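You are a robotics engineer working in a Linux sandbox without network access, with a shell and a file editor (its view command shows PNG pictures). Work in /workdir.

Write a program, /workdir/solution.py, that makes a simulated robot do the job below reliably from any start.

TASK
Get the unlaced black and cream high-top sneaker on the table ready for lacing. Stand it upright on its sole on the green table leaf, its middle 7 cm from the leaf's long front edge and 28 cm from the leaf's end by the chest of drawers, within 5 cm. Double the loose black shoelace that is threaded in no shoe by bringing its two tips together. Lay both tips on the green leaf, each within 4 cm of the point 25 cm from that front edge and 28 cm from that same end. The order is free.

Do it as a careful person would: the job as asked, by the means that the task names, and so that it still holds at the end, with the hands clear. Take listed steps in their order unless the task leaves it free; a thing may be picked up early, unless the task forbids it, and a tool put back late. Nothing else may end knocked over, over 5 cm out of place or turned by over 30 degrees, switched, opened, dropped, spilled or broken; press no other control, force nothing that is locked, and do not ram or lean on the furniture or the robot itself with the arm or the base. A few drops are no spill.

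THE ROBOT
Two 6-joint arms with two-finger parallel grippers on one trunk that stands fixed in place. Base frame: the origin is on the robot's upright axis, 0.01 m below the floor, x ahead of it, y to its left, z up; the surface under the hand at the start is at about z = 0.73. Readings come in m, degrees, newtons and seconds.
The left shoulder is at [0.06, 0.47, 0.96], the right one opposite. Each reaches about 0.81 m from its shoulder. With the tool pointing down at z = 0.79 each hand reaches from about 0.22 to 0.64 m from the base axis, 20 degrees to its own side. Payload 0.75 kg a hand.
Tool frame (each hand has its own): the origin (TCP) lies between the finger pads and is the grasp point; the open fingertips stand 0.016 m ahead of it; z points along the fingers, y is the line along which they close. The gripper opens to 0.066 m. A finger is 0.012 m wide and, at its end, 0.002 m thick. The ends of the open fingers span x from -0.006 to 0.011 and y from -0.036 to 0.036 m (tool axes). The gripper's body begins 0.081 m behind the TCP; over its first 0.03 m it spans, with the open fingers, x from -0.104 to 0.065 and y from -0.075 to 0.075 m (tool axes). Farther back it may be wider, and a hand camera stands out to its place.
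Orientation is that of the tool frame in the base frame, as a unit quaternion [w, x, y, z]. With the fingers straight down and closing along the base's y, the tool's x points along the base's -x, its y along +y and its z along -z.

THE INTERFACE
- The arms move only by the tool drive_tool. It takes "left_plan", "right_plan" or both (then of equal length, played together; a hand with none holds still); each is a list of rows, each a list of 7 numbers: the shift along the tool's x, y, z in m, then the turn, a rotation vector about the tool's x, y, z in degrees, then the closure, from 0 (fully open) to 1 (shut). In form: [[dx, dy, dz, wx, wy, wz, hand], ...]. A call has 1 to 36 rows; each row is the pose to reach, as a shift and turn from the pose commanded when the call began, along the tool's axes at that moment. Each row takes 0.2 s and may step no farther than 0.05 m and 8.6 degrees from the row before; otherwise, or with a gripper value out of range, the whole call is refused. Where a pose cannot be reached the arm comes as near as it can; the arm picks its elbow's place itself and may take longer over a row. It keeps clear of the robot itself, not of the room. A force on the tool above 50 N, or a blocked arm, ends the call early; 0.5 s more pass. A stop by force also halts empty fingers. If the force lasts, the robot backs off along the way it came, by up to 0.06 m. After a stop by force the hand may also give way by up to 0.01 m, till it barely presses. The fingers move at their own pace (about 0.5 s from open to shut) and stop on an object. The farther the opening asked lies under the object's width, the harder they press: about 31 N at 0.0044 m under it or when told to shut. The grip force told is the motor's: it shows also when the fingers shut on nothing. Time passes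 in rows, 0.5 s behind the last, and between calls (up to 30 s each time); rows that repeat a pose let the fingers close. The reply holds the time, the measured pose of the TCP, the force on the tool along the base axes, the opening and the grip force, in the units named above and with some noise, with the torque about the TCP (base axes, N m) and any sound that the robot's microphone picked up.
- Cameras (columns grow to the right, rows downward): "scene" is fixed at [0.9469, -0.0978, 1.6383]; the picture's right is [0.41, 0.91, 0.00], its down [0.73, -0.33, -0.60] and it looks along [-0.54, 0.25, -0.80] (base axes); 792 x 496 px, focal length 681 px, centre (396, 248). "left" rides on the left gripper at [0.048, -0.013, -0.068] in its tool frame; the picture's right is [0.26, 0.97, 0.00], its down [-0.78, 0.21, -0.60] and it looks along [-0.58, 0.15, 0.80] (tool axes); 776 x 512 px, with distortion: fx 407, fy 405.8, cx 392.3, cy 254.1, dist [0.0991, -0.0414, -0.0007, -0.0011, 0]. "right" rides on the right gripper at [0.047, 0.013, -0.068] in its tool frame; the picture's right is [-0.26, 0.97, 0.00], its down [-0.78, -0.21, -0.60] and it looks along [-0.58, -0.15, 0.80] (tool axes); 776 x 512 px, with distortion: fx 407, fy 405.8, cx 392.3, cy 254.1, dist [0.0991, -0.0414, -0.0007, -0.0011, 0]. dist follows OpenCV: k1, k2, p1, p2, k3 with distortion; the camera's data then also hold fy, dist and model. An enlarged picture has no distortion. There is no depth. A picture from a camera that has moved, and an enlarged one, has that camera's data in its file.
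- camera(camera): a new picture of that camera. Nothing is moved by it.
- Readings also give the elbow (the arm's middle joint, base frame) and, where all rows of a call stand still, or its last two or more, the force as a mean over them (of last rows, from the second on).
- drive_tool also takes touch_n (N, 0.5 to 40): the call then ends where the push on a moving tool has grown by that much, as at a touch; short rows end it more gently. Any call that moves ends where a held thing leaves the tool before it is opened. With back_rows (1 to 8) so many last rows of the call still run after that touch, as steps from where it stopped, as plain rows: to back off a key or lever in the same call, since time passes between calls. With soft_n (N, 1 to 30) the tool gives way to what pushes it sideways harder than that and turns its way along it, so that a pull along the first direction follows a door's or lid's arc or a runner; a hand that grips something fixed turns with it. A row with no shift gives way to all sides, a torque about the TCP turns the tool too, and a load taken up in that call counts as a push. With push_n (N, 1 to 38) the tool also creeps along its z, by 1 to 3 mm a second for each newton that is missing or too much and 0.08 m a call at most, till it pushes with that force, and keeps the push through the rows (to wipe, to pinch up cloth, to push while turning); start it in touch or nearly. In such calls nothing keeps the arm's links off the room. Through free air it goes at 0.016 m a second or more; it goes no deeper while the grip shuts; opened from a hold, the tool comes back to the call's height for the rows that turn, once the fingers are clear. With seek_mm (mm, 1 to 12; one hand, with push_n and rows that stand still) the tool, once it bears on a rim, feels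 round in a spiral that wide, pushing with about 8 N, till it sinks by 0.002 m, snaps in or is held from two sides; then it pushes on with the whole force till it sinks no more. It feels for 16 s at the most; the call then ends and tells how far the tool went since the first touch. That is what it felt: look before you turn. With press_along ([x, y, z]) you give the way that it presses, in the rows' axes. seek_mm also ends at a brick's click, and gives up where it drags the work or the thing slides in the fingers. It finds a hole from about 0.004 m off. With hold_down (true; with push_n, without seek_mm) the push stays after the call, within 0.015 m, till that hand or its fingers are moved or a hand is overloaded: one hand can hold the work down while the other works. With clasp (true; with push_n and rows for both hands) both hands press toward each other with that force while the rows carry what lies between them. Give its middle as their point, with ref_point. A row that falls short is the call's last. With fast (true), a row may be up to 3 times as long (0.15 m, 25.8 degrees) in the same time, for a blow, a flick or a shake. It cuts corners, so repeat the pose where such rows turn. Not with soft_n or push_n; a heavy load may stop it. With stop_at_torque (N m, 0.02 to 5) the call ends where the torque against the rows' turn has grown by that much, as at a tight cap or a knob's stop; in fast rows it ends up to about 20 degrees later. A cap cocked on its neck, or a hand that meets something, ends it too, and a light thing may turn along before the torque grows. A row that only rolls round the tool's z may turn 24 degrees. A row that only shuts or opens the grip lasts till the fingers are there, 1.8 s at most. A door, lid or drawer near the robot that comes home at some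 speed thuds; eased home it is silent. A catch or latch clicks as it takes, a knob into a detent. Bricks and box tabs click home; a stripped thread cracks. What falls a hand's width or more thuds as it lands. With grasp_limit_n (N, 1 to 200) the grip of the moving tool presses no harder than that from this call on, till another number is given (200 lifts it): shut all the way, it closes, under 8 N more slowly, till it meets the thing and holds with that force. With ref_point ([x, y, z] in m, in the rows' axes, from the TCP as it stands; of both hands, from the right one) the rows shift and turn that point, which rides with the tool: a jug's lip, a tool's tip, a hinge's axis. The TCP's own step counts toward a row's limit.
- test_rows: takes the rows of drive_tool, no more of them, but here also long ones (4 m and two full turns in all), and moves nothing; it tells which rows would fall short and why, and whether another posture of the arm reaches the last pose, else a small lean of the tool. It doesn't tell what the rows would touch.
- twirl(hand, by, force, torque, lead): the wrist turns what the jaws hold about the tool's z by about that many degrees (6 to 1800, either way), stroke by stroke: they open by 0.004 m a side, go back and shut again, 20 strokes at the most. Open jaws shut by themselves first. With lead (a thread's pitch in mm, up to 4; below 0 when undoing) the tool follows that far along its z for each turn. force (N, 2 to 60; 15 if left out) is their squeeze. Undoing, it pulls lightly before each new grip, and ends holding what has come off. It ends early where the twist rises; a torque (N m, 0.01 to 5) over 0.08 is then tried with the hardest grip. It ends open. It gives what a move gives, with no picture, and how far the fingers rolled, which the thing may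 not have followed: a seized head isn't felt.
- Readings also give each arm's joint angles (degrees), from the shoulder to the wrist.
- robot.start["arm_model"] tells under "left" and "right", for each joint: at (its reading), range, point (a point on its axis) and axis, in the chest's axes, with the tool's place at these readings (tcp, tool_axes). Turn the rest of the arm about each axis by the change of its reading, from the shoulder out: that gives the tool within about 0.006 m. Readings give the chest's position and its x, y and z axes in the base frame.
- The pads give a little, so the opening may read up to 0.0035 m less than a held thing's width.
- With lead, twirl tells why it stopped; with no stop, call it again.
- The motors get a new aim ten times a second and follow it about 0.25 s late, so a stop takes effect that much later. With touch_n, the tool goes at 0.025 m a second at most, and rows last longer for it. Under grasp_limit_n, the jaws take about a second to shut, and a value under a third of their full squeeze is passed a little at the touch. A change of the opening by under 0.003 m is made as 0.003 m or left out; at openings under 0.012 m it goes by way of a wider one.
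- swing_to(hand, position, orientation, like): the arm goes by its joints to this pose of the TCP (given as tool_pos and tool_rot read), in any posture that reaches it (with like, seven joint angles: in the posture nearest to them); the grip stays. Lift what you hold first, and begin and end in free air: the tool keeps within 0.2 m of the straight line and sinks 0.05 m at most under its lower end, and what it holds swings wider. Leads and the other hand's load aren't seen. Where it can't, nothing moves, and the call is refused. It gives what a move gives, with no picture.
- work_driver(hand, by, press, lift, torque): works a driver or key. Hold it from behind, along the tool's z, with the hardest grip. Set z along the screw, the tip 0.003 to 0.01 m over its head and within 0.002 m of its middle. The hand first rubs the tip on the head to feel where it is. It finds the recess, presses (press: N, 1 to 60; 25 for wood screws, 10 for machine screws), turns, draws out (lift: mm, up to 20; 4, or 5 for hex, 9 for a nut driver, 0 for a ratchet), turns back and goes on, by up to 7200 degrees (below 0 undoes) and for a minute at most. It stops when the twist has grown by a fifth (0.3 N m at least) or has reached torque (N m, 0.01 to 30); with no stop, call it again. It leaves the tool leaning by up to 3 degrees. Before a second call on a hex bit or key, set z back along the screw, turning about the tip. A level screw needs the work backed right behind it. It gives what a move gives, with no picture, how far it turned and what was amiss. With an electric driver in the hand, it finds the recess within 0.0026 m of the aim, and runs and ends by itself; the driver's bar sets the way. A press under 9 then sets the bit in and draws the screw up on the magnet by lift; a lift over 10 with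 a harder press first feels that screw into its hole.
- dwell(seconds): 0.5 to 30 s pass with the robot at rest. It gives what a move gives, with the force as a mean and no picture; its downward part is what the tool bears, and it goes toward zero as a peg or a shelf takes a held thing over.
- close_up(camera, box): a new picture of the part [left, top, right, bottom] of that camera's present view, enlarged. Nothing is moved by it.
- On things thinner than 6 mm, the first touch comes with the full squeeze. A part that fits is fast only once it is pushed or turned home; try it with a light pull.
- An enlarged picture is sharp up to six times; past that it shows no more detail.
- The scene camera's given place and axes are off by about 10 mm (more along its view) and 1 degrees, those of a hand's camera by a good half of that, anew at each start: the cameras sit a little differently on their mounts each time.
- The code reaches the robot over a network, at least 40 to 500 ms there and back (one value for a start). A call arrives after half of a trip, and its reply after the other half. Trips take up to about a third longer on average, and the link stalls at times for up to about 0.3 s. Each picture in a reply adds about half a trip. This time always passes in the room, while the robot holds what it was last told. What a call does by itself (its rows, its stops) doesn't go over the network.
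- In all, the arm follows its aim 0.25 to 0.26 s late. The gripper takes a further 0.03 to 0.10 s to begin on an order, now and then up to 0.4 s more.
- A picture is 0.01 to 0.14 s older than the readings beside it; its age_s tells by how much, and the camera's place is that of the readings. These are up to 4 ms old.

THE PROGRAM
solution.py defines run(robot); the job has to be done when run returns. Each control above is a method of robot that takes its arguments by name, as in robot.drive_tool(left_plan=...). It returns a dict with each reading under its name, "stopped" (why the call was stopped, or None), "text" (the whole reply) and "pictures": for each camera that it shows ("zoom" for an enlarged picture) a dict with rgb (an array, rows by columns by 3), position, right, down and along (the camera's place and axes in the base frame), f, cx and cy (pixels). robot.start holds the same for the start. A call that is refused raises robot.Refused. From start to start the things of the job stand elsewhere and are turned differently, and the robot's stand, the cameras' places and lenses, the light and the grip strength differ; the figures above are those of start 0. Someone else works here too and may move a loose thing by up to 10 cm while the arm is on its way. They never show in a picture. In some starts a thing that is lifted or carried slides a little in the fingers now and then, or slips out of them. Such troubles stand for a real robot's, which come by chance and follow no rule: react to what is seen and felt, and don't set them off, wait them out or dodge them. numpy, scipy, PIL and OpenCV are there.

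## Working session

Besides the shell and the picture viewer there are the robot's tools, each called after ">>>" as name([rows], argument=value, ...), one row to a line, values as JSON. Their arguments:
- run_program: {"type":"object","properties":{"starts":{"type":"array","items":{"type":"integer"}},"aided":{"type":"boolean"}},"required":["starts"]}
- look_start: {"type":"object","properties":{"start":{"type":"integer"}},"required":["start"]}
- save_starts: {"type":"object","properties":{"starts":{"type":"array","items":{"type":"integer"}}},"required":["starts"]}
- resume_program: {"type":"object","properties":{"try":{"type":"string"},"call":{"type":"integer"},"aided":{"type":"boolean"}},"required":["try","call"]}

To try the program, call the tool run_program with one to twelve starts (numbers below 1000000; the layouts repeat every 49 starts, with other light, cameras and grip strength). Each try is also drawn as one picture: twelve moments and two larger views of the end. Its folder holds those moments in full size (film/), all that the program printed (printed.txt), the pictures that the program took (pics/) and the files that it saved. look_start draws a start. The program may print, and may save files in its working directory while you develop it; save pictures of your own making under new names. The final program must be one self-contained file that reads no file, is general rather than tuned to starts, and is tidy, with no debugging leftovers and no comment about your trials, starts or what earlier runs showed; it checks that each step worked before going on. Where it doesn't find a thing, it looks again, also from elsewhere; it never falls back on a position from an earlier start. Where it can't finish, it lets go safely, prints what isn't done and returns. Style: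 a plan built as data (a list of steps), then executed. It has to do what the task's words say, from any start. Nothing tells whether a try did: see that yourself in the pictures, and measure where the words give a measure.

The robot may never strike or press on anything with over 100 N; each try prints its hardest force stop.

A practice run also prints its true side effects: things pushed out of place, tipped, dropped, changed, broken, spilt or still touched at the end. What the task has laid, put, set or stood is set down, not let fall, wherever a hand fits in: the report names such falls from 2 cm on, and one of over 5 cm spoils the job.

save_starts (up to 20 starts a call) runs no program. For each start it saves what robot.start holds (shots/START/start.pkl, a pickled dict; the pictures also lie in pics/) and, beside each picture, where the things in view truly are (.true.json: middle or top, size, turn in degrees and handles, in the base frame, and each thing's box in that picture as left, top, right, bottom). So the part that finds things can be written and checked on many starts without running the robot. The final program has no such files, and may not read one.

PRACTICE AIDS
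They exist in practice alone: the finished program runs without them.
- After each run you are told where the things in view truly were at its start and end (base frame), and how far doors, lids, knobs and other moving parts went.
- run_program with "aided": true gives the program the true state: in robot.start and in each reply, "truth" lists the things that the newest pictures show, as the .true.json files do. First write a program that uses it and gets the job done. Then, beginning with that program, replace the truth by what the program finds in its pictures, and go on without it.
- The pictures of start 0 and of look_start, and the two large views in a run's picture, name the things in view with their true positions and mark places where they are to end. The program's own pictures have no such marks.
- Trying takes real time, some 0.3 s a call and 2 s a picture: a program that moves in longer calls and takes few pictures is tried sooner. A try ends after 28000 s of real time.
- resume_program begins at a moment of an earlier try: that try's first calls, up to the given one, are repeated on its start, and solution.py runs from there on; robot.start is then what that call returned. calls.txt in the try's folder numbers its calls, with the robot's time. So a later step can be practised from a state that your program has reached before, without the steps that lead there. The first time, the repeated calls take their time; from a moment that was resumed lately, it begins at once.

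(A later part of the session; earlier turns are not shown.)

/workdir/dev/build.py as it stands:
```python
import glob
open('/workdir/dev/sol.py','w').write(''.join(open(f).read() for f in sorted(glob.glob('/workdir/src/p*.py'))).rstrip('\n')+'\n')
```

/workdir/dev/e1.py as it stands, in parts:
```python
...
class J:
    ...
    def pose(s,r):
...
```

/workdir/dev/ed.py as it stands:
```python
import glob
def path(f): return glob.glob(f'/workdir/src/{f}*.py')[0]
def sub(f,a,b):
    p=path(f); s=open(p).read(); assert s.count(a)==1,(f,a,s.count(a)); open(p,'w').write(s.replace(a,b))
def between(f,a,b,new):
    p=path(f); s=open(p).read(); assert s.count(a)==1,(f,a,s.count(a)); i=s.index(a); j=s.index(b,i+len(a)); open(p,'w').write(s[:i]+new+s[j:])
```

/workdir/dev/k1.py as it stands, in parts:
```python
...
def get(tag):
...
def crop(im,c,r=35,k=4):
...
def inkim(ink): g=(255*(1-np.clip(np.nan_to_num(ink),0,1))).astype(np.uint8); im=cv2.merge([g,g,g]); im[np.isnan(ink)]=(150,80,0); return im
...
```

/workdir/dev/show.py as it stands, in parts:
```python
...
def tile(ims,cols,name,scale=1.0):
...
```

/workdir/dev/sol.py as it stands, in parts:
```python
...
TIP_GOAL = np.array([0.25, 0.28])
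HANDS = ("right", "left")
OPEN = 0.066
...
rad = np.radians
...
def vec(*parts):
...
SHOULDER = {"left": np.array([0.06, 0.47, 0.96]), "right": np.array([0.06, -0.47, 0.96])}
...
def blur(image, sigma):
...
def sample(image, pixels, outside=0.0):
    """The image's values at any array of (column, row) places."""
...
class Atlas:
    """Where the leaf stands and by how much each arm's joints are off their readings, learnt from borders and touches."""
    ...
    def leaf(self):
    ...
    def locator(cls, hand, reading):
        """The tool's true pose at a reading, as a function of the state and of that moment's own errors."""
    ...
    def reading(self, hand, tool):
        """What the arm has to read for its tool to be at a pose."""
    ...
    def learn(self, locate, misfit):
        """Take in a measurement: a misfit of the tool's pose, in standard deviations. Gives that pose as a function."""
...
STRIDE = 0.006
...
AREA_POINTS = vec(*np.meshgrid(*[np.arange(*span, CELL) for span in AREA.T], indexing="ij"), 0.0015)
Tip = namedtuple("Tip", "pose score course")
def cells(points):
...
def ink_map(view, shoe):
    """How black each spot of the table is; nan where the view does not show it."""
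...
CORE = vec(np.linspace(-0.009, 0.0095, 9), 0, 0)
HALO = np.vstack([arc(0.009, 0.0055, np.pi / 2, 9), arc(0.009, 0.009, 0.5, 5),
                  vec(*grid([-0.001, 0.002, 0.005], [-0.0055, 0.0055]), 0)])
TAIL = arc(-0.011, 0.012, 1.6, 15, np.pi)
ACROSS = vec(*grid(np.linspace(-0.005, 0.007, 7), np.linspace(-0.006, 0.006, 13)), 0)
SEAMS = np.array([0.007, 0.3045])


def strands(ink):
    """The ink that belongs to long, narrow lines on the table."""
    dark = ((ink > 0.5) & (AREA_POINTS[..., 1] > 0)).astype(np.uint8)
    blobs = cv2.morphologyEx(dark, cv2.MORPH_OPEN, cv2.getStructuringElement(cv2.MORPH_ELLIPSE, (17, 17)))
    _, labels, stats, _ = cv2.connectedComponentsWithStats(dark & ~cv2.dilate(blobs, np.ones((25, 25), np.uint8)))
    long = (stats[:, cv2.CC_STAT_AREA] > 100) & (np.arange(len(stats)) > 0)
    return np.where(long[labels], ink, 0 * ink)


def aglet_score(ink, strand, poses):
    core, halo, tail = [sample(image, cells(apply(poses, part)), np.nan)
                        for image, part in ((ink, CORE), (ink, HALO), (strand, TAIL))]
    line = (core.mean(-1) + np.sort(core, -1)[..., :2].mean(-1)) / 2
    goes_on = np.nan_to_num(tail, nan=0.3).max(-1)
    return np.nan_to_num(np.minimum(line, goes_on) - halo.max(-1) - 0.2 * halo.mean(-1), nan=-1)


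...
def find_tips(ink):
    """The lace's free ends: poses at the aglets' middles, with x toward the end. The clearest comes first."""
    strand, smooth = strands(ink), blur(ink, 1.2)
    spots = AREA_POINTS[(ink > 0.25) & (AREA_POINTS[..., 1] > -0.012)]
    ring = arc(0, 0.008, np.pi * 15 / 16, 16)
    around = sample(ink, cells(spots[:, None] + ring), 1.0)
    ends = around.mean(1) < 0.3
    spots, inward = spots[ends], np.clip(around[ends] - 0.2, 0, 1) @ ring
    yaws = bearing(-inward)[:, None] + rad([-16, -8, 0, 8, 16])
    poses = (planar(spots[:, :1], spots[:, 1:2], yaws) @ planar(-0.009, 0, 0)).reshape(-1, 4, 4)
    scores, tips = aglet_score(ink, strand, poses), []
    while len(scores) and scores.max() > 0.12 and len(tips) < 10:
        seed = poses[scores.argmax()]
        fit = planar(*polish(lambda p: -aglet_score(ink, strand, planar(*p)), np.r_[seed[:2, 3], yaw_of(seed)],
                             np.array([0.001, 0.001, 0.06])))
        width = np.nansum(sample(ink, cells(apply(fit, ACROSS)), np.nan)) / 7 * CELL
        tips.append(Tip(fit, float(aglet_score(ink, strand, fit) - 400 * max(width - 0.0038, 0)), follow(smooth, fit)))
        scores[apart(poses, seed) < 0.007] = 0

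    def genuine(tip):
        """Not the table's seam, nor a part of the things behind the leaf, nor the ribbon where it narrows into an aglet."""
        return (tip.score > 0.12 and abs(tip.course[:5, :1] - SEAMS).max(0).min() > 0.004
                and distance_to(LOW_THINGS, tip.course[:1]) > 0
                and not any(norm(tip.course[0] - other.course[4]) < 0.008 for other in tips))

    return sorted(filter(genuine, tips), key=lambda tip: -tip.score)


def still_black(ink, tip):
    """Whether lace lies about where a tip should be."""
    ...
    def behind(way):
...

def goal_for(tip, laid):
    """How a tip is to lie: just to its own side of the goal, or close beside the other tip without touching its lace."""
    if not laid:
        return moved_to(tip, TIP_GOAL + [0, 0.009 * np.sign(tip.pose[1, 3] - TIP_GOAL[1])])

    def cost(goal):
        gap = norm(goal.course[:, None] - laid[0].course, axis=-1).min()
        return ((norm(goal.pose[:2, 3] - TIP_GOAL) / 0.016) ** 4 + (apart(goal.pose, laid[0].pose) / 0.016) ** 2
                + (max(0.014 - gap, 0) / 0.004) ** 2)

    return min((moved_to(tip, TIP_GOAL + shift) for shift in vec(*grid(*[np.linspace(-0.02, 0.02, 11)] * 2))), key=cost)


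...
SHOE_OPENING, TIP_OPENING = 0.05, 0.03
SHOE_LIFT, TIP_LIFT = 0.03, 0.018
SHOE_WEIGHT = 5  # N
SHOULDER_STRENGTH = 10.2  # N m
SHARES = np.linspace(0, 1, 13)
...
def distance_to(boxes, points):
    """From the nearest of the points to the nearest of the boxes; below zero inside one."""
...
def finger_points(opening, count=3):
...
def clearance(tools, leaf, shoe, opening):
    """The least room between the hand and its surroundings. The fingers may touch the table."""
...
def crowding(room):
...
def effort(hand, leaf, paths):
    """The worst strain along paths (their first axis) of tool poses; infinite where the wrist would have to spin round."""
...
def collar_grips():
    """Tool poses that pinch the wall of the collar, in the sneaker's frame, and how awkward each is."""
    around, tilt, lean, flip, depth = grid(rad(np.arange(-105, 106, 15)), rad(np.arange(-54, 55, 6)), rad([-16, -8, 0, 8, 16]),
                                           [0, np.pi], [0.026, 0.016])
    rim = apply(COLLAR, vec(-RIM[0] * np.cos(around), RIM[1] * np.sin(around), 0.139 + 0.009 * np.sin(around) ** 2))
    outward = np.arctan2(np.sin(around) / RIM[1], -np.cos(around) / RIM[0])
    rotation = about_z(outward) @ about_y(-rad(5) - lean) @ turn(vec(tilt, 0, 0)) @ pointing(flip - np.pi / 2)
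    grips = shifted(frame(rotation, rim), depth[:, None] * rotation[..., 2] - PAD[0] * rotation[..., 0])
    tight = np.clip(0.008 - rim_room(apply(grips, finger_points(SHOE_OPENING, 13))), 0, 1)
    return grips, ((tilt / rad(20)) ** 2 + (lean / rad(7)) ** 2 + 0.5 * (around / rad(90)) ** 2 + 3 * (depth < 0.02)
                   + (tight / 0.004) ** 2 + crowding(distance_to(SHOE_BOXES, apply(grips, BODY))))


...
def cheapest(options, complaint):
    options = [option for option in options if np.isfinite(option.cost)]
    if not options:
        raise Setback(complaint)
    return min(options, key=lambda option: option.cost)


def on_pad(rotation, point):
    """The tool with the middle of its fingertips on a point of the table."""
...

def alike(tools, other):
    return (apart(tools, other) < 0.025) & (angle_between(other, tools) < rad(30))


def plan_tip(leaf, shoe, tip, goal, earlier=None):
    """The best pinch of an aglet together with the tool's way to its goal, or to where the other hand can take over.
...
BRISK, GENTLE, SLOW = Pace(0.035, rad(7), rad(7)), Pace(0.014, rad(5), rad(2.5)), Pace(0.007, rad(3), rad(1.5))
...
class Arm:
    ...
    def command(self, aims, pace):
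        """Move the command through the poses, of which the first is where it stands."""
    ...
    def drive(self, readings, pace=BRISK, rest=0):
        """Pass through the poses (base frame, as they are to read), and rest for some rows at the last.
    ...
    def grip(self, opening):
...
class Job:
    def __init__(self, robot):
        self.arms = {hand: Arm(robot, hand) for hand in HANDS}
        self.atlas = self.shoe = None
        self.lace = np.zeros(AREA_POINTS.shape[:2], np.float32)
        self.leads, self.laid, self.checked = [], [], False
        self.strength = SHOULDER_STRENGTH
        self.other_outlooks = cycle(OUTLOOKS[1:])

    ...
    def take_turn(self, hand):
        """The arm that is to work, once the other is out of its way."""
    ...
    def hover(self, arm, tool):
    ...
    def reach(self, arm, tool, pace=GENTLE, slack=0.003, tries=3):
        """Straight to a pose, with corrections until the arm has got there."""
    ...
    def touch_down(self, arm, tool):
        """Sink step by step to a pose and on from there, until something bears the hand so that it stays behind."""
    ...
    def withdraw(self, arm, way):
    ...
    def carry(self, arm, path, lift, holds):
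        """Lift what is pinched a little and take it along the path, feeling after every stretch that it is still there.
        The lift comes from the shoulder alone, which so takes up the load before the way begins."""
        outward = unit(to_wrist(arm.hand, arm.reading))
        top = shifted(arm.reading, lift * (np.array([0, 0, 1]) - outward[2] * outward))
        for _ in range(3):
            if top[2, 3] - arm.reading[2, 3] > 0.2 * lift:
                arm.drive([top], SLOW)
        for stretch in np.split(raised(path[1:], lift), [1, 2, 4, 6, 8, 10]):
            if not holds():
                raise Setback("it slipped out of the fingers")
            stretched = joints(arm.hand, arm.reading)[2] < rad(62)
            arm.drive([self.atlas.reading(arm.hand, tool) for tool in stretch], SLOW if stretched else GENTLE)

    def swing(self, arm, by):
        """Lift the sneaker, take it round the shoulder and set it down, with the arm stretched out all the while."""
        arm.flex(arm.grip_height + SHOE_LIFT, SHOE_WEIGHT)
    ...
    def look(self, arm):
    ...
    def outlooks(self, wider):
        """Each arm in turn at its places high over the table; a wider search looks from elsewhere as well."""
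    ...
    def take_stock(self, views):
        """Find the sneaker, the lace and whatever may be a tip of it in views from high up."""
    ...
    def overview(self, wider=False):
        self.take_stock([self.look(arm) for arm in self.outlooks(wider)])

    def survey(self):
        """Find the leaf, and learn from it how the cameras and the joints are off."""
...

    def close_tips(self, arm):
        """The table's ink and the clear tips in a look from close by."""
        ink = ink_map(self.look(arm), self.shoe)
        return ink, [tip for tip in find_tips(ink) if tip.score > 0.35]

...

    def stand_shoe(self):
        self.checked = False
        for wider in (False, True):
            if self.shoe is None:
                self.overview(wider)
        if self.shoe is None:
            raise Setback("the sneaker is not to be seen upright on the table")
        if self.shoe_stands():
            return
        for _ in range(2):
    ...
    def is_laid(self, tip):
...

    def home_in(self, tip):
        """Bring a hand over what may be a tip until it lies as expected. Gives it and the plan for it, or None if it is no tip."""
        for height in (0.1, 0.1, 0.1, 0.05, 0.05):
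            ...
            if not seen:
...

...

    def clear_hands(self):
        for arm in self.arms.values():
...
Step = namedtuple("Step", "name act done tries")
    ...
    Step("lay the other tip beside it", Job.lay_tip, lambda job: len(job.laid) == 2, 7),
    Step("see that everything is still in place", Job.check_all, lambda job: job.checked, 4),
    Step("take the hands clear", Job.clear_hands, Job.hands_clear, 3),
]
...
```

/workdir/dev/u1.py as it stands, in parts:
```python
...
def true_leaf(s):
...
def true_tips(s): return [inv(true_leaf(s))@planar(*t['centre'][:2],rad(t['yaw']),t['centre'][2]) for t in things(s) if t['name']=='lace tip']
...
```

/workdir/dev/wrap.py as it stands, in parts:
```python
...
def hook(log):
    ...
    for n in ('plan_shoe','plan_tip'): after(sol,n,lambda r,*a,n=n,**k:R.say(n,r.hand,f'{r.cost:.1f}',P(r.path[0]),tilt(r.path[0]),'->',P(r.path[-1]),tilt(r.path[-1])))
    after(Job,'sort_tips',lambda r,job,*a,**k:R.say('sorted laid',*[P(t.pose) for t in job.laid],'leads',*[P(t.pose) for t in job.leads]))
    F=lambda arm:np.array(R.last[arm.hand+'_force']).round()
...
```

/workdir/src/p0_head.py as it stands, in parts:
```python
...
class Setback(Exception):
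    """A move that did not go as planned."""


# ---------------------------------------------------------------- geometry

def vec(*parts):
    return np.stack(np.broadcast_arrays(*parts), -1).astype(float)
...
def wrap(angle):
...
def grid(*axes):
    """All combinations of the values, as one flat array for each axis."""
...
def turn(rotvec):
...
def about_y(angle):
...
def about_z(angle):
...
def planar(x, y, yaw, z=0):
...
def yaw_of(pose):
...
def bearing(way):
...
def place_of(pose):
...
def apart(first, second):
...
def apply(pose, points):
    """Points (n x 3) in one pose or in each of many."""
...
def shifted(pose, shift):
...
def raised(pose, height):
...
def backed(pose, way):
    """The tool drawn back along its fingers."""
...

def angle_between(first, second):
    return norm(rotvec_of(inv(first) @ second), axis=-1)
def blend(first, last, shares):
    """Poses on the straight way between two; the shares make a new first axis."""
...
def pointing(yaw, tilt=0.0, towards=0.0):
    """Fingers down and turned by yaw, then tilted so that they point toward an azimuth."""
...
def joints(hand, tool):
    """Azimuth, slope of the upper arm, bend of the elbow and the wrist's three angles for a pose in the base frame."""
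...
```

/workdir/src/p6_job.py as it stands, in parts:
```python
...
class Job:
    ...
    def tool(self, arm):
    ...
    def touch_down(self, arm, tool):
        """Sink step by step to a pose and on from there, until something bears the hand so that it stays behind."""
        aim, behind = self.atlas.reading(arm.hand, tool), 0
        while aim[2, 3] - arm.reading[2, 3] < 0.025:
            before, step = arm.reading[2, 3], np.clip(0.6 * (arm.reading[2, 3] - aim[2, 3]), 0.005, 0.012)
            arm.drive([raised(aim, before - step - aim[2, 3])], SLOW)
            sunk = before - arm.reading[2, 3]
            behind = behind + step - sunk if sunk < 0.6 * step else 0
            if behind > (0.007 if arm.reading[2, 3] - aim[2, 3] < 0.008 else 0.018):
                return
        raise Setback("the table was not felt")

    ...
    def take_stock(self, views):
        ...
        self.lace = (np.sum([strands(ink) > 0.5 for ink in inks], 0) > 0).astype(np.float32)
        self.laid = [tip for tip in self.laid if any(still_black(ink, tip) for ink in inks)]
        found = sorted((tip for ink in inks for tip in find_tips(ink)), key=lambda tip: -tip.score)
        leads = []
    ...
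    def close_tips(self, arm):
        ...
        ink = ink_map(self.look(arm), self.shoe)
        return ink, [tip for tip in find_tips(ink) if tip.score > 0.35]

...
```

View /workdir/dev/out/a.png

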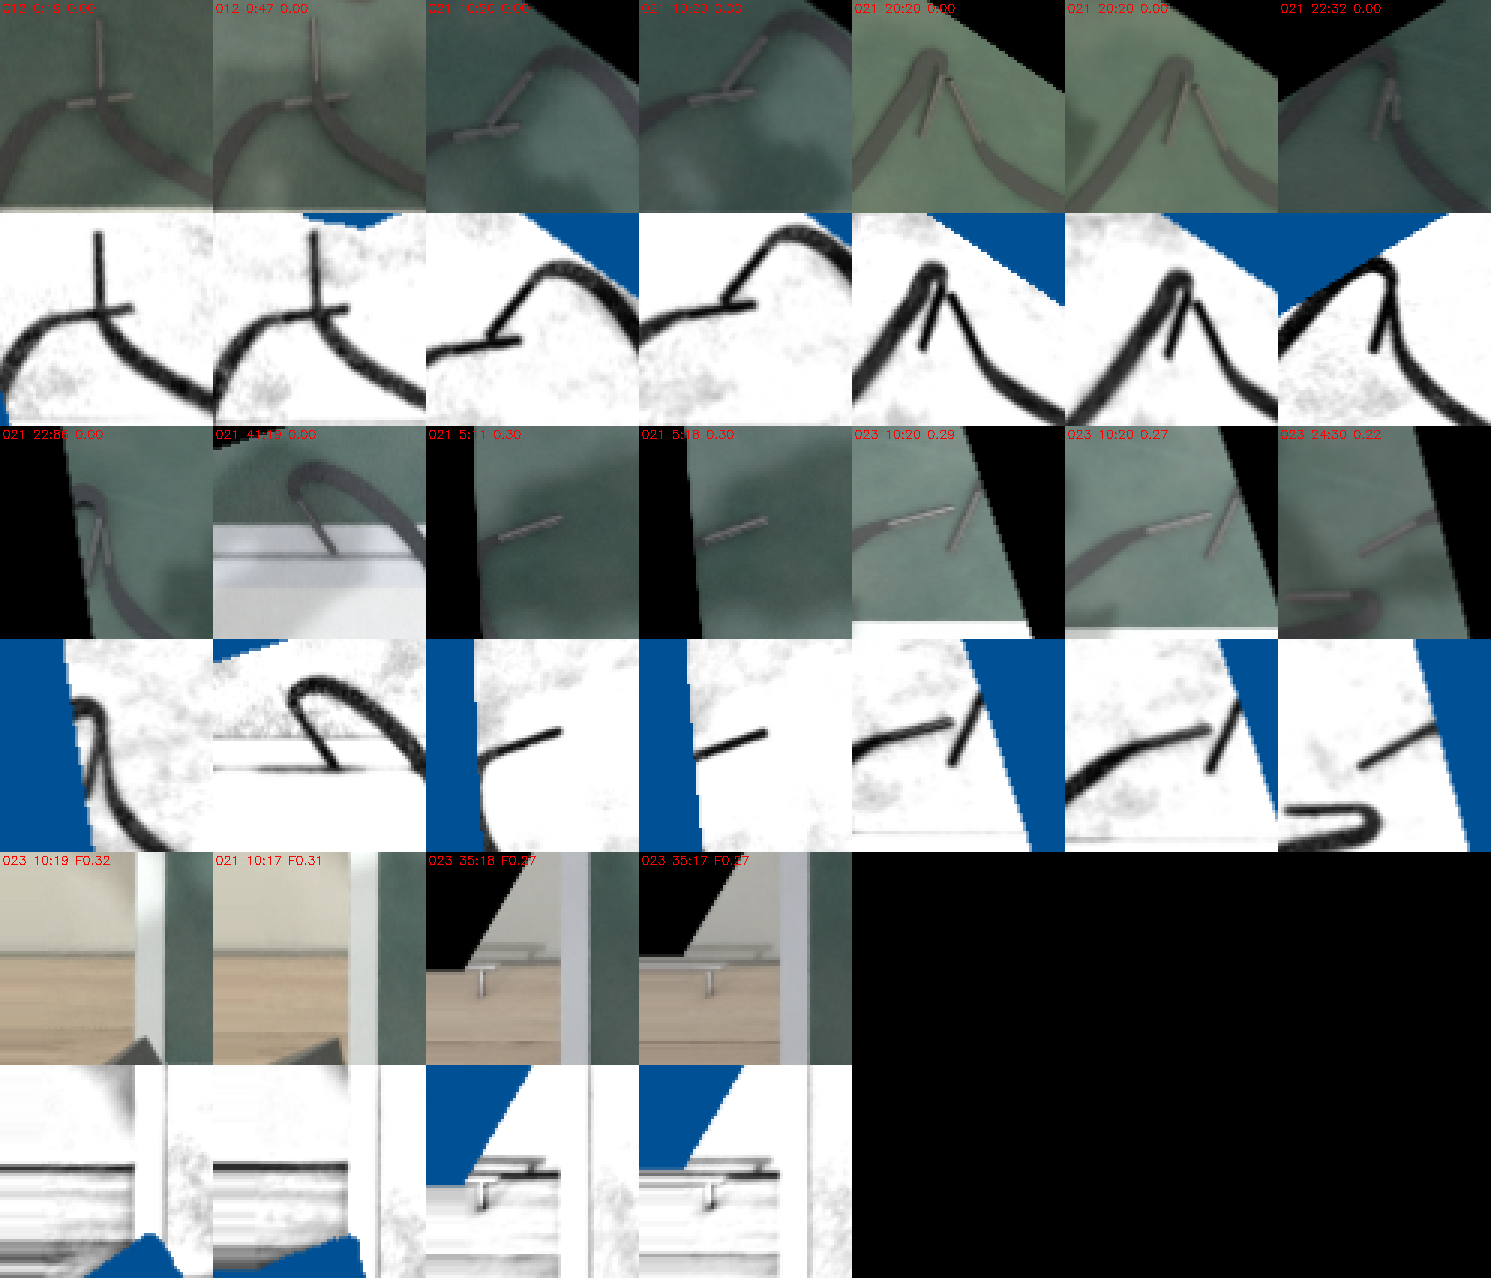

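```bash
cd /workdir/dev; python3 c8.py 023_start35 92-100 108-115 | cut -c1-140; cat > u9.py <<'E'
from u1 import *
def P(T): return f"({T[0,3]*1000:.0f},{T[1,3]*1000:.0f}|{np.degrees(yaw_of(T)):.0f})"
for s in range(49):
    L=true_leaf(s); out=''; bad=0
    for T in true_tips(s):
        T[2,3]=0; tip=Tip(T,1,apply(T,vec(0.012-STRIDE*np.arange(5),0,0))); out+=' '+P(T)
        for h in (-1,1):
            try: p=plan_tip(L,planar(0.08,0.28,h*np.pi/2),T,goal_for(tip,[]).pose); out+=f' {p.hand[0]}{p.cost:.0f}'; bad+=p.cost>4
            except Setback: out+=' X'; bad+=1
    if bad or len(true_tips(s))<2: print(s,out)
E
python3 u9.py
```

```text
92 3 d [0. 0.] q [46.1 56.5 51.8 -3.  73.1 31.9] z 835 Fr -25 Ft -0 Fz -1 [ 0.2 -0.3  0. ] o30.0  
93 6 d [5.2 4.8] q [46.2 61.4 55.9 -2.5 63.  31.6] z 769 Fr 8 Ft -1 Fz 5 [-0.2  0.2  0. ] o30.0  
94 2 d [ 1.4 -0.6] q [46.3 62.7 56.1 -2.5 61.9 31.9] z 756 Fr -10 Ft 0 Fz 5 [-0.3  0.2  0. ] o30.0  
95 2 d [ 1.1 -0.7] q [46.3 64.  55.4 -2.4 61.2 31.7] z 747 Fr -18 Ft 1 Fz 5 [-0.2  0.1 -0. ] o30.0  
96 2 d [0.4 1.2] q [46.2 64.1 56.  -2.3 60.1 31.6] z 743 Fr 4 Ft 0 Fz 6 [-0.3  0.2 -0. ] o30.0  
97 2 d [ 0.8 -1.3] q [46.2 64.2 55.9 -2.3 60.2 31.8] z 743 Fr -34 Ft 0 Fz 15 [-0.1 -0.2 -0.1] o30.8  
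98 1 d [ 0.7 -0.2] q [46.3 64.2 55.8 -2.5 60.2 32.1] z 743 Fr -29 Ft -1 Fz 20 [-0.7  0.6 -0.1] o30.8  
99 3 d [0. 0.] q [46.  64.3 55.6 -2.5 60.4 32.1] z 743 Fr 10 Ft 1 Fz -2 [ 0.2 -0.1  0. ] o21.1 in row 1  he force on the to
100 2 d [ 1.7 -0.4] q [46.  64.5 55.1 -2.9 60.9 32.2] z 743 Fr -24 Ft 0 Fz 14 [ 0.1 -0.   0.1] o1.6  
108 7 d [9.6 2.4] q [45.6 62.4 54.3 -2.4 64.1 32.7] z 768 Fr 2 Ft 0 Fz 4 [-0.2  0.2  0. ] o29.6  
109 2 d [1.1 0.6] q [45.8 63.8 54.4 -2.3 62.8 33.3] z 754 Fr -1 Ft -1 Fz 4 [-0.3  0.2  0. ] o29.6  
110 2 d [0.6 0.2] q [45.9 64.5 54.4 -2.6 61.3 33.7] z 747 Fr 2 Ft -0 Fz 4 [-0.1  0.2 -0. ] o29.6  
111 1 d [0.5 0.1] q [45.9 64.8 54.6 -2.7 60.6 33.6] z 743 Fr 13 Ft -0 Fz 10 [-0.3  0.3 -0.1] o29.6  
112 1 d [ 0.6 -0.4] q [45.7 64.8 54.5 -2.2 60.7 33.3] z 743 Fr 0 Ft 1 Fz 14 [-0.6  0.3 -0.1] o30.0  
113 1 d [ 0.5 -0. ] q [45.8 64.8 54.6 -2.5 60.6 33.5] z 743 Fr -15 Ft -0 Fz 16 [-0.3  0.3 -0.2] o30.0  
114 3 d [0. 0.] q [45.6 64.7 54.8 -3.  60.9 33.1] z 743 Fr -19 Ft -2 Fz 19 [-0.1  0.2 -0.1] o2.0  
115 4 d [-4.2 -0.6] q [45.8 63.9 54.9 -2.6 61.5 33.2] z 750 Fr 3 Ft -0 Fz -8 [ 0.3 -0.2  0. ] o1.6  
4  (165,505|-64) X l0 (189,24|-44) r0 r0
9  (264,514|-60) l0 l0
12  (261,79|174) r0 r0
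16  (273,74|27) r5 r5
17  (225,160|-94) r9 r23 (730,860|-155) X X
19  (218,526|81) l0 l0 (222,46|107) r5 r5
20  (199,443|108) l3 l0 (175,46|79) r1 r4
22  (223,500|100) l0 l0 (166,28|47) r1 r7
29  (154,52|177) r0 r2 (373,887|-158) X X
30  (216,428|-61) l1 l0
31  (249,399|-125) l1 l1
45 
```

```bash
cd /workdir/dev; cat > u10.py <<'E'
from u1 import *
s=4; leaf=true_leaf(s); T=true_tips(s)[0]; T[2,3]=0; shoe=planar(0.08,0.28,-np.pi/2); tip=T; goal=goal_for(Tip(T,1,apply(T,vec(0.012-STRIDE*np.arange(5),0,0))),[]).pose; print(np.degrees(yaw_of(goal)),leaf[:3,3]*1000)
for hand, flip in product(HANDS, (0, np.pi)):
        def cost_of(tools, opening):
            return (effort(hand, leaf, np.array([tools, raised(tools, 0.03)]))
                    + crowding(clearance(tools, leaf, shoe, opening)))
        swivel, tilt, lean = grid(rad(np.arange(-45, 46, 15)), rad(np.arange(-40, 41, 8)), rad([-14, -7, 0, 7, 14]))
        picks = on_pad(about_z(yaw_of(tip) + swivel) @ turn(vec(lean, 0, 0)) @ about_y(tilt) @ pointing(flip),
                       apply(tip, [-0.002, 0, 0]))
        first = cost_of(picks, TIP_OPENING) + (swivel / rad(20)) ** 2 + (tilt / rad(22)) ** 2 + (lean / rad(7)) ** 2
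        outward = place_of(goal) - apply(inv(leaf), SHOULDER[hand])
        skew, tilt, aside, short = grid(rad(np.arange(-90, 91, 15)), rad(np.arange(0, 43, 6)), rad([-25, 0, 25]), [0, 0.08])
        points = apply(goal, [-0.002, 0, 0]) - vec(0, short * np.sign(outward[1]), 0)
        lays = on_pad(pointing(yaw_of(goal) + skew + flip, tilt, bearing(outward) + aside), points)
        last = cost_of(lays, 0.012) + (tilt / rad(30)) ** 2 + (skew / rad(20)) ** 2 + 30 * (short > 0)
        i, j = grid(np.argsort(first)[:4], np.argsort(last)[:30])
        paths = blend(picks[i], lays[j], SHARES)
        carried = raised(paths, TIP_LIFT)
        print(hand,flip,first.min(),last.min(),effort(hand, leaf, carried).min(),clearance(carried, leaf, shoe, 0).min(0).max(),clearance(carried, leaf, shoe, 0)[:,0]*1000)
E
python3 u10.py
```

```text
-66.39093266369133 [ 179.7 -261.6  714. ]
right 0 inf 0.36994600879506706 inf 0.01909623786494835 [31.7 39.5 41.2 37.5 16.2 19.7 20.5 18.3 20.7 23.7 27.3 31.6 30.3]
right 3.141592653589793 inf 0.42905262143898554 inf 0.016805424958342582 [16.8 29.  41.3 42.  17.9 19.  19.6 17.1 19.3 22.  25.4 29.4 28.6]
left 0 0.28508048257953544 0.16000000000000006 0.0 0.0031275806819596463 [24.1  6.9 -0.6  6.1 -4.   2.9 -6.8  0.2  4.5 11.3 18.3 25.3 32.2]
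left 3.141592653589793 0.1334522336207162 0.4645785529586328 0.0 -0.0016968628452466022 [29.5 13.1 -3.3  2.6 -0.6 -1.   1.9 -4.1 -1.2  5.5 12.2 18.8 25.5]
```

```bash
cd /workdir/dev; python3 - <<'E'
from ed import *
sub('p3','''SEAMS = np.array([0.007, 0.3045])

''','''SEAMS = np.array([0.007, 0.3045])


def without_seams(ink):
    """Near the table's seams, only the ink of lines that cross them."""
    strokes = [cv2.line(np.zeros((5, 13), np.uint8), (k, 0), (12 - k, 4), 1) for k in range(0, 13, 2)]
    crossing = np.max([cv2.morphologyEx(np.nan_to_num(ink), cv2.MORPH_OPEN, stroke) for stroke in strokes], 0)
    return np.where((abs(AREA_POINTS[..., :1] - SEAMS) < 0.004).any(-1), np.minimum(ink, crossing), ink)

''')
sub('p3','''def aglet_score(ink, strand, poses):
    core, halo, tail = [sample(image, cells(apply(poses, part)), np.nan)
                        for image, part in ((ink, CORE), (ink, HALO), (strand, TAIL))]
''','''def aglet_score(images, poses):
    core, halo, tail = [sample(image, cells(apply(poses, part)), np.nan) for image, part in zip(images, (CORE, HALO, TAIL))]
''')
sub('p3','''    strand, smooth = strands(ink), blur(ink, 1.2)
    spots = AREA_POINTS[(ink > 0.25) & (AREA_POINTS[..., 1] > -0.012)]
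''','''    bare = without_seams(ink)
    images, smooth = (ink, bare, strands(bare)), blur(bare, 1.2)
    spots = AREA_POINTS[(bare > 0.25) & (AREA_POINTS[..., 1] > -0.012)]
''')
sub('p3','around = sample(ink, cells','around = sample(bare, cells')
sub('p3','scores, tips = aglet_score(ink, strand, poses), []','scores, tips = aglet_score(images, poses) * (poses[:, 1, 3] > -0.005), []')
sub('p3','-aglet_score(ink, strand, planar(*p))','-aglet_score(images, planar(*p))')
sub('p3','np.nansum(sample(ink, cells(apply(fit, ACROSS))','np.nansum(sample(bare, cells(apply(fit, ACROSS))')
sub('p3','aglet_score(ink, strand, fit)','aglet_score(images, fit)')
E
python3 build.py; OMP_NUM_THREADS=1 python3 k2.py 021_start41
```

```text
69 [0.   0.24 0.29 0.64 0.79] []
[0.37872809 0.008446  ] [2.59015022 3.35516544]
```

View /workdir/dev/out/a.png

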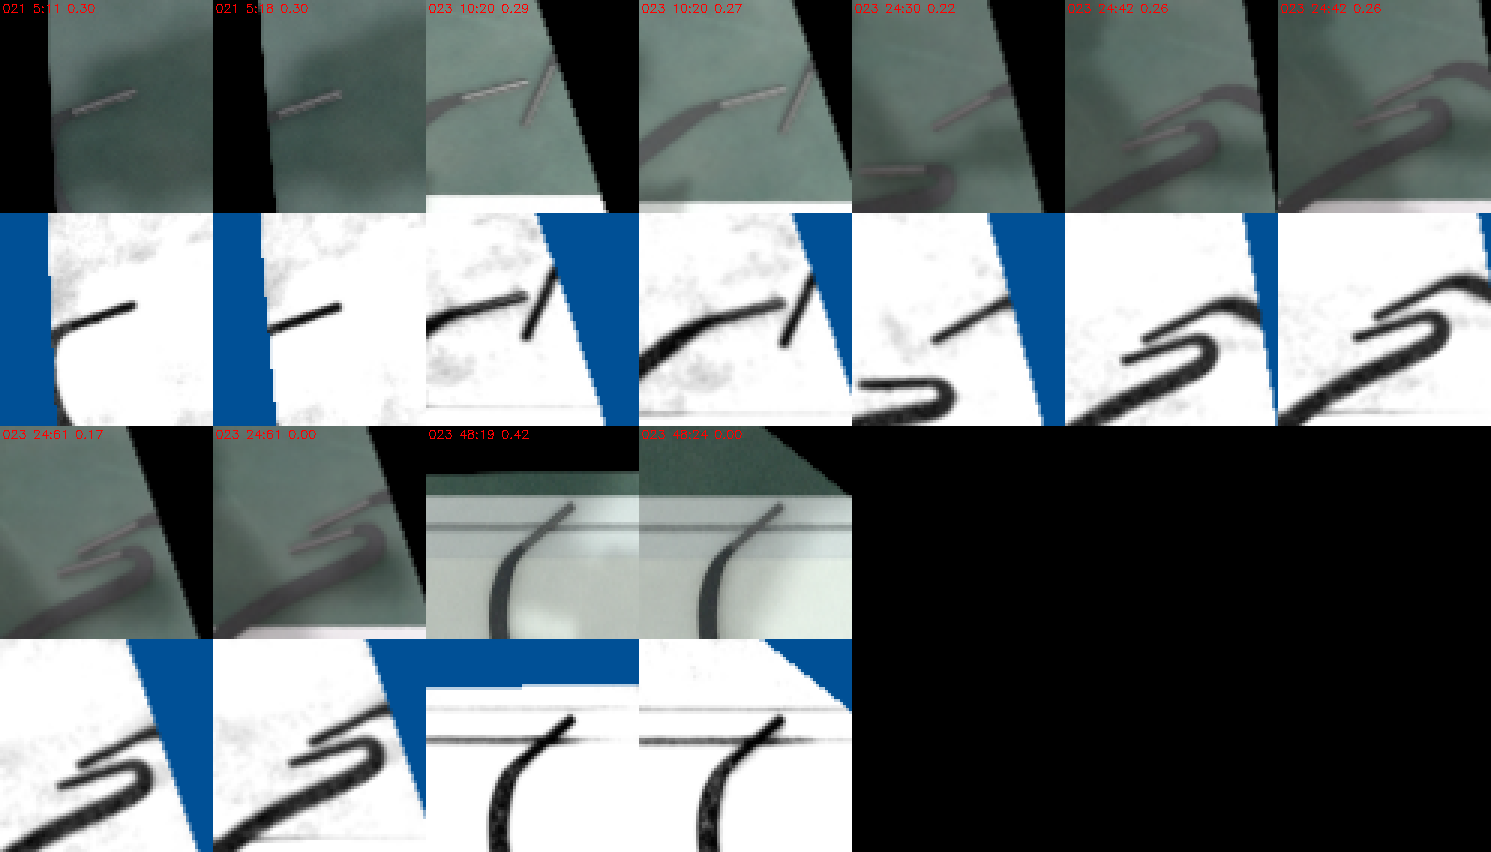

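```bash
cd /workdir/dev; cat > k3.py <<'E'
from k1 import *
ims=[]
for h,w,st in ((5,13,2),(9,17,2),(9,21,2),(11,21,2)):
    def ws(ink):
        strokes = [cv2.line(np.zeros((h, w), np.uint8), (k, 0), (w-1 - k, h-1), 1) for k in range(0, w, st)]
        crossing = np.max([cv2.morphologyEx(np.nan_to_num(ink), cv2.MORPH_OPEN, stroke) for stroke in strokes], 0)
        return np.where((abs(AREA_POINTS[..., :1] - SEAMS) < 0.004).any(-1), np.minimum(ink, crossing), ink)
    sol.without_seams=ws
    for tag in ('023_start48:19','023_start48:24','021_start41:19'):
        v=get(tag); ink=ink_map(v,v.true); T=min((T for T,t in v.tips),key=lambda T:abs(T[0,3]-0.305)); f=find_tips(ink); print(h,w,tag,[(P(t.pose),round(t.score,2)) for t in f])
        ims.append(crop(inkim(ws(ink)),place_of(T),20,3))
tile(ims,12,'out/a.png')
E
python3 k3.py
```

```text
5 13 023_start48:19 [('(304,420|128)', 0.42)]
5 13 023_start48:24 [('(252,279|-173)', 0.28)]
5 13 021_start41:19 [('(296,66|34)', 0.69)]
9 17 023_start48:19 [('(304,421|133)', 0.68)]
9 17 023_start48:24 [('(305,417|125)', 0.36), ('(252,279|-173)', 0.28), ('(301,423|134)', 0.24)]
9 17 021_start41:19 [('(296,66|36)', 0.82)]
9 21 023_start48:19 [('(304,421|133)', 0.67)]
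9 21 023_start48:24 [('(305,417|125)', 0.36), ('(252,279|-173)', 0.28), ('(301,423|134)', 0.24)]
9 21 021_start41:19 [('(296,66|36)', 0.82)]
11 21 023_start48:19 [('(303,421|130)', 0.8)]
11 21 023_start48:24 [('(303,420|134)', 0.51), ('(252,279|-173)', 0.28)]
11 21 021_start41:19 [('(296,66|36)', 0.82)]
```

View /workdir/dev/out/a.png

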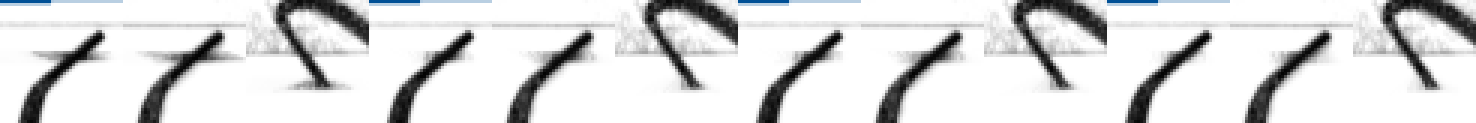

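```bash
cd /workdir/dev; python3 - <<'E'
from ed import *
sub('p3','''    strokes = [cv2.line(np.zeros((5, 13), np.uint8), (k, 0), (12 - k, 4), 1) for k in range(0, 13, 2)]
''','''    ends = arc(0, 10, rad(66), 23, np.pi / 2).round().astype(int)
    strokes = [cv2.line(np.zeros((21, 21), np.uint8), (10 + x, 10 + y), (10 - x, 10 - y), 1) for x, y, _ in ends.tolist()]
''')
between('p3','    def genuine(tip):','    return sorted(filter','''    def part_of(tip, other):
        """The same aglet once more, or the ribbon where it narrows into that."""
        again = tip.score < other.score and norm(tip.course[1:4, None] - other.course[:6], axis=-1).min(1).mean() < 0.004
        return again or norm(tip.course[0] - other.course[4]) < 0.008 and abs(wrap(yaw_of(tip.pose) - yaw_of(other.pose))) < 1

    def genuine(tip):
        """Not the table's seam, nor a part of the things behind the leaf or of another tip."""
        return (tip.score > 0.12 and abs(tip.course[:5, :1] - SEAMS).max(0).min() > 0.004
                and distance_to(LOW_THINGS, tip.course[:1]) > 0 and not any(part_of(tip, other) for other in tips))

''')
sub('p4','SHOULDER_STRENGTH = 10.2','SHOULDER_STRENGTH = 10.7')
sub('p4','0.5 * (around / rad(90)) ** 2 + 3 * (depth < 0.02)','0.5 * (around / rad(90)) ** 2 + 2 * np.sin(2 * around) ** 2')
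sub('p4','''                   + (tight / 0.004) ** 2 + crowding''','''                   + 3 * (depth < 0.02) + (tight / 0.004) ** 2 + crowding''')
sub('p4','''        i, j = grid(np.argsort(first)[:4], np.argsort(last)[:30])
        paths = blend(picks[i], lays[j], SHARES)
        carried = raised(paths, TIP_LIFT)
        costs = first[i] + last[j] + effort(hand, leaf, carried) + crowding(clearance(carried, leaf, shoe, 0).min(0))
''','''        i, j, bow = grid(np.argsort(first)[:4], np.argsort(last)[:30], [0, 0.03, 0.07])
        paths = shifted(blend(picks[i], lays[j], SHARES), vec(np.outer(np.sin(np.pi * SHARES), bow), 0, 0))
        carried = raised(paths, TIP_LIFT)
        costs = first[i] + last[j] + 15 * bow + effort(hand, leaf, carried) + crowding(clearance(carried, leaf, shoe, 0).min(0))
''')
sub('p4','''def angle_between''','''def angle_between''') if 0 else None
sub('p4','''def alike(tools, other):''','''def lookout(tool, way):
    """The tool drawn back so that its camera has a good view of where the fingertips were."""
    return shifted(backed(tool, way), 0.25 * way * tool[:3, 0])


def alike(tools, other):''')
sub('p6','''            arm.drive([raised(aim, before - step - aim[2, 3])], SLOW)
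''','''            lower = raised(aim, before - step - aim[2, 3])
            arm.drive([lower], SLOW)
''')
sub('p6','''< 0.008 else 0.018):
                return
''','''< 0.008 else 0.018):
                return arm.command([lower, arm.reading], SLOW)
''')
sub('p6','so that it stays behind."""','so that it stays behind.\n        The last step is then taken back."""')
sub('p6','''        self.laid = [tip for tip in self.laid if any(still_black(ink, tip) for ink in inks)]
''','')
sub('p6','if tip.score > 0.35]','if tip.score > 0.25]')
E
grep -n "withdraw\|hover" ../src/p6_job.py
```

```text
48:    def hover(self, arm, tool):
73:    def withdraw(self, arm, way):
112:                    self.withdraw(arm, 0.09)
202:            self.hover(arm, backed(plan.path[0], 0.14))
229:        self.withdraw(arm, 0.09)
246:            self.hover(arm, backed(plan.path[0], height))
284:        self.withdraw(arm, 0.09)
```

```bash
cd /workdir/dev; python3 - <<'E'
from ed import *
sub('p0','''    """A move that did not go as planned."""
''','''    """A move that did not go as planned."""


class OutOfReach(Setback):
    """Neither hand can get at a thing."""
''')
sub('p4','raise Setback(complaint)','raise OutOfReach(complaint)')
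sub('p6','self.leads, self.laid, self.checked = [], [], False','self.leads, self.laid, self.checked = [], [], set()')
sub('p6','''        self.take_stock([self.look(arm) for arm in self.outlooks(wider)])
''','''        self.take_stock([self.look(arm) for arm in self.outlooks(wider)])
        self.checked.add("sneaker")
''')
sub('p6','''    def stand_shoe(self):
        self.checked = False
''','''    def stand_shoe(self):
        self.checked.clear()
''')
sub('p6','''    def close_tips(self, arm):
        """The table's ink and the clear tips in a look from close by."""
''','''    def close_tips(self, arm, tool, way=0.1):
        """The table's ink and the clear tips round the place where a tool touches it."""
        self.hover(arm, lookout(tool, way))
''')
between('p6','    def home_in(self, tip):','    def clear_hands(self):','''    def plan_for(self, tip, earlier=None):
        return plan_tip(self.atlas.leaf, self.shoe, tip.pose, goal_for(tip, self.laid).pose, earlier)

    def home_in(self, tip):
        """Bring a hand over what may be a tip until it lies as expected. Gives it and the plan for it, or None if it is no tip."""
        for way in (0.1, 0.1, 0.1, 0.05, 0.05):
            plan = self.plan_for(tip)
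            _, seen = self.close_tips(self.take_turn(plan.hand), plan.path[0], way)
            seen = [other for other in seen if not self.is_laid(other)]
            if not seen:
                return None
            tip = min(seen, key=lambda other: apart(other.pose, tip.pose) - 0.1 * other.score)
            better = self.plan_for(tip, plan)
            if better.hand == plan.hand and alike(better.path[0], plan.path[0]):
                return tip, better
        return None

    def next_tip(self):
        for wider in (None, False, True):
            if wider is not None:
                self.overview(wider)
            while self.leads:
                lead = self.leads.pop(0)
                with suppress(OutOfReach):
                    found = None if self.is_laid(lead) else self.home_in(lead)
                    if found:
                        return found
        raise Setback("no further lace tip is to be seen within reach")

    def lay_tip(self):
        tip, plan = self.next_tip()
        arm, goal = self.arms[plan.hand], goal_for(tip, self.laid)
        self.leads = [tip] + [lead for lead in self.leads if apart(lead.pose, tip.pose) > 0.04]
        self.checked.clear()
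        arm.grip(TIP_OPENING)
        self.reach(arm, raised(plan.path[0], 0.025))
        self.touch_down(arm, plan.path[0])
        self.atlas.learn(Atlas.locator(arm.hand, arm.reading),
                         lambda tool: np.array([apply(tool, finger_points(TIP_OPENING))[:, 2].min() / 0.002]))
        arm.grip(0)
        if not 0.0007 < arm.opening < 0.005:
            raise Setback("the aglet is not between the fingers")
        self.leads.pop(0)
        self.carry(arm, plan.path, TIP_LIFT, lambda: arm.opening > 0.0005)
        self.touch_down(arm, plan.path[-1])
        arm.grip(0.012)
        self.withdraw(arm, 0.05)
        arm.grip(OPEN)
        self.sort_tips(plan, self.laid + [goal])

    def sort_tips(self, plan, expected):
        """See which of the tips at the end of a way may stay; the others are to be moved. Tips that touch show no free ends."""
        ink, seen = self.close_tips(self.take_turn(plan.hand), plan.path[-1])
        for tip in seen[:len(expected)]:
            expected.pop(np.argmin([norm(tip.course[:5] - other.course[:5]) for other in expected]))
        tips = sorted(seen + [tip for tip in expected if still_black(ink, tip)], key=off_goal)
        self.laid = [tip for tip in tips[:2] if off_goal(tip) < 0.027 and apart(tip.pose, tips[0].pose) < 0.032]
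        self.leads = [tip for tip in seen if not self.is_laid(tip)] + self.leads
        self.checked.add("tips")

    def check_tips(self):
        self.sort_tips(plan_tip(self.atlas.leaf, self.shoe, self.laid[0].pose, self.laid[0].pose), list(self.laid))

    # ---- the end

''')
sub('p6','''    Step("see that everything is still in place", Job.check_all, lambda job: job.checked, 4),
''','''    Step("see that both tips lie there", Job.check_tips, lambda job: "tips" in job.checked, 4),
    Step("see that the sneaker still stands there", Job.overview, lambda job: "sneaker" in job.checked, 4),
''')
sub('p6','''            if not holds():
                raise Setback("it slipped out of the fingers")
            stretched = joints(arm.hand, arm.reading)[2] < rad(62)
            arm.drive([self.atlas.reading(arm.hand, tool) for tool in stretch], SLOW if stretched else GENTLE)
''','''            stretched = joints(arm.hand, arm.reading)[2] < rad(62)
            arm.drive([self.atlas.reading(arm.hand, tool) for tool in stretch], SLOW if stretched else GENTLE)
            if not holds():
                raise Setback("it slipped out of the fingers")
''')
sub('p3','''def goal_for(tip, laid):''','''def off_goal(tip):
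    """How far an aglet lies from the goal: its middle or its outer half, whichever is farther."""
    return norm(tip.course[1:3, :2] - TIP_GOAL, axis=1).max()


def goal_for(tip, laid):''')
sub('p3','''        return ((norm(goal.pose[:2, 3] - TIP_GOAL) / 0.016) ** 4 + (apart(goal.pose, laid[0].pose) / 0.016) ** 2
                + (max(0.014 - gap, 0) / 0.004) ** 2)
''','''        return (off_goal(goal) / 0.017) ** 4 + (apart(goal.pose, laid[0].pose) / 0.017) ** 4 + (max(0.014 - gap, 0) / 0.004) ** 2
''')
E
python3 build.py; python3 u9.py; OMP_NUM_THREADS=1 python3 k2.py; sed -i "s/    after(Job,'sort_tips',lambda r,job,\*a,\*\*k:R.say('sorted laid'/    after(sol,'goal_for',lambda r,*a:setattr(R,'goal',r.pose))\n    after(Job,'sort_tips',lambda r,job,*a,**k:R.say('sorted goal',P(getattr(R,'goal',None)),'laid'/" wrap.py; grep -n goal_for wrap.py; OMP_NUM_THREADS=1 python3 u4.py | cut -c1-58 | paste - - | column -t -s$'\t'
```

```text
9  (264,514|-60) l0 l0
12  (261,79|174) r0 r0
16  (273,74|27) r5 r5
17  (225,160|-94) r9 r23 (730,860|-155) X X
19  (218,526|81) l0 l0 (222,46|107) r5 r5
29  (154,52|177) r0 r1 (373,887|-158) X X
30  (216,428|-61) l1 l0
31  (249,399|-125) l1 l1
45 
141 [0.   0.   0.29 0.66 0.81] []
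[-0.15093355 -0.36284441] [2.51132678 3.01184717]
61:    after(sol,'goal_for',lambda r,*a:setattr(R,'goal',r.pose))bash: column: command not found
```

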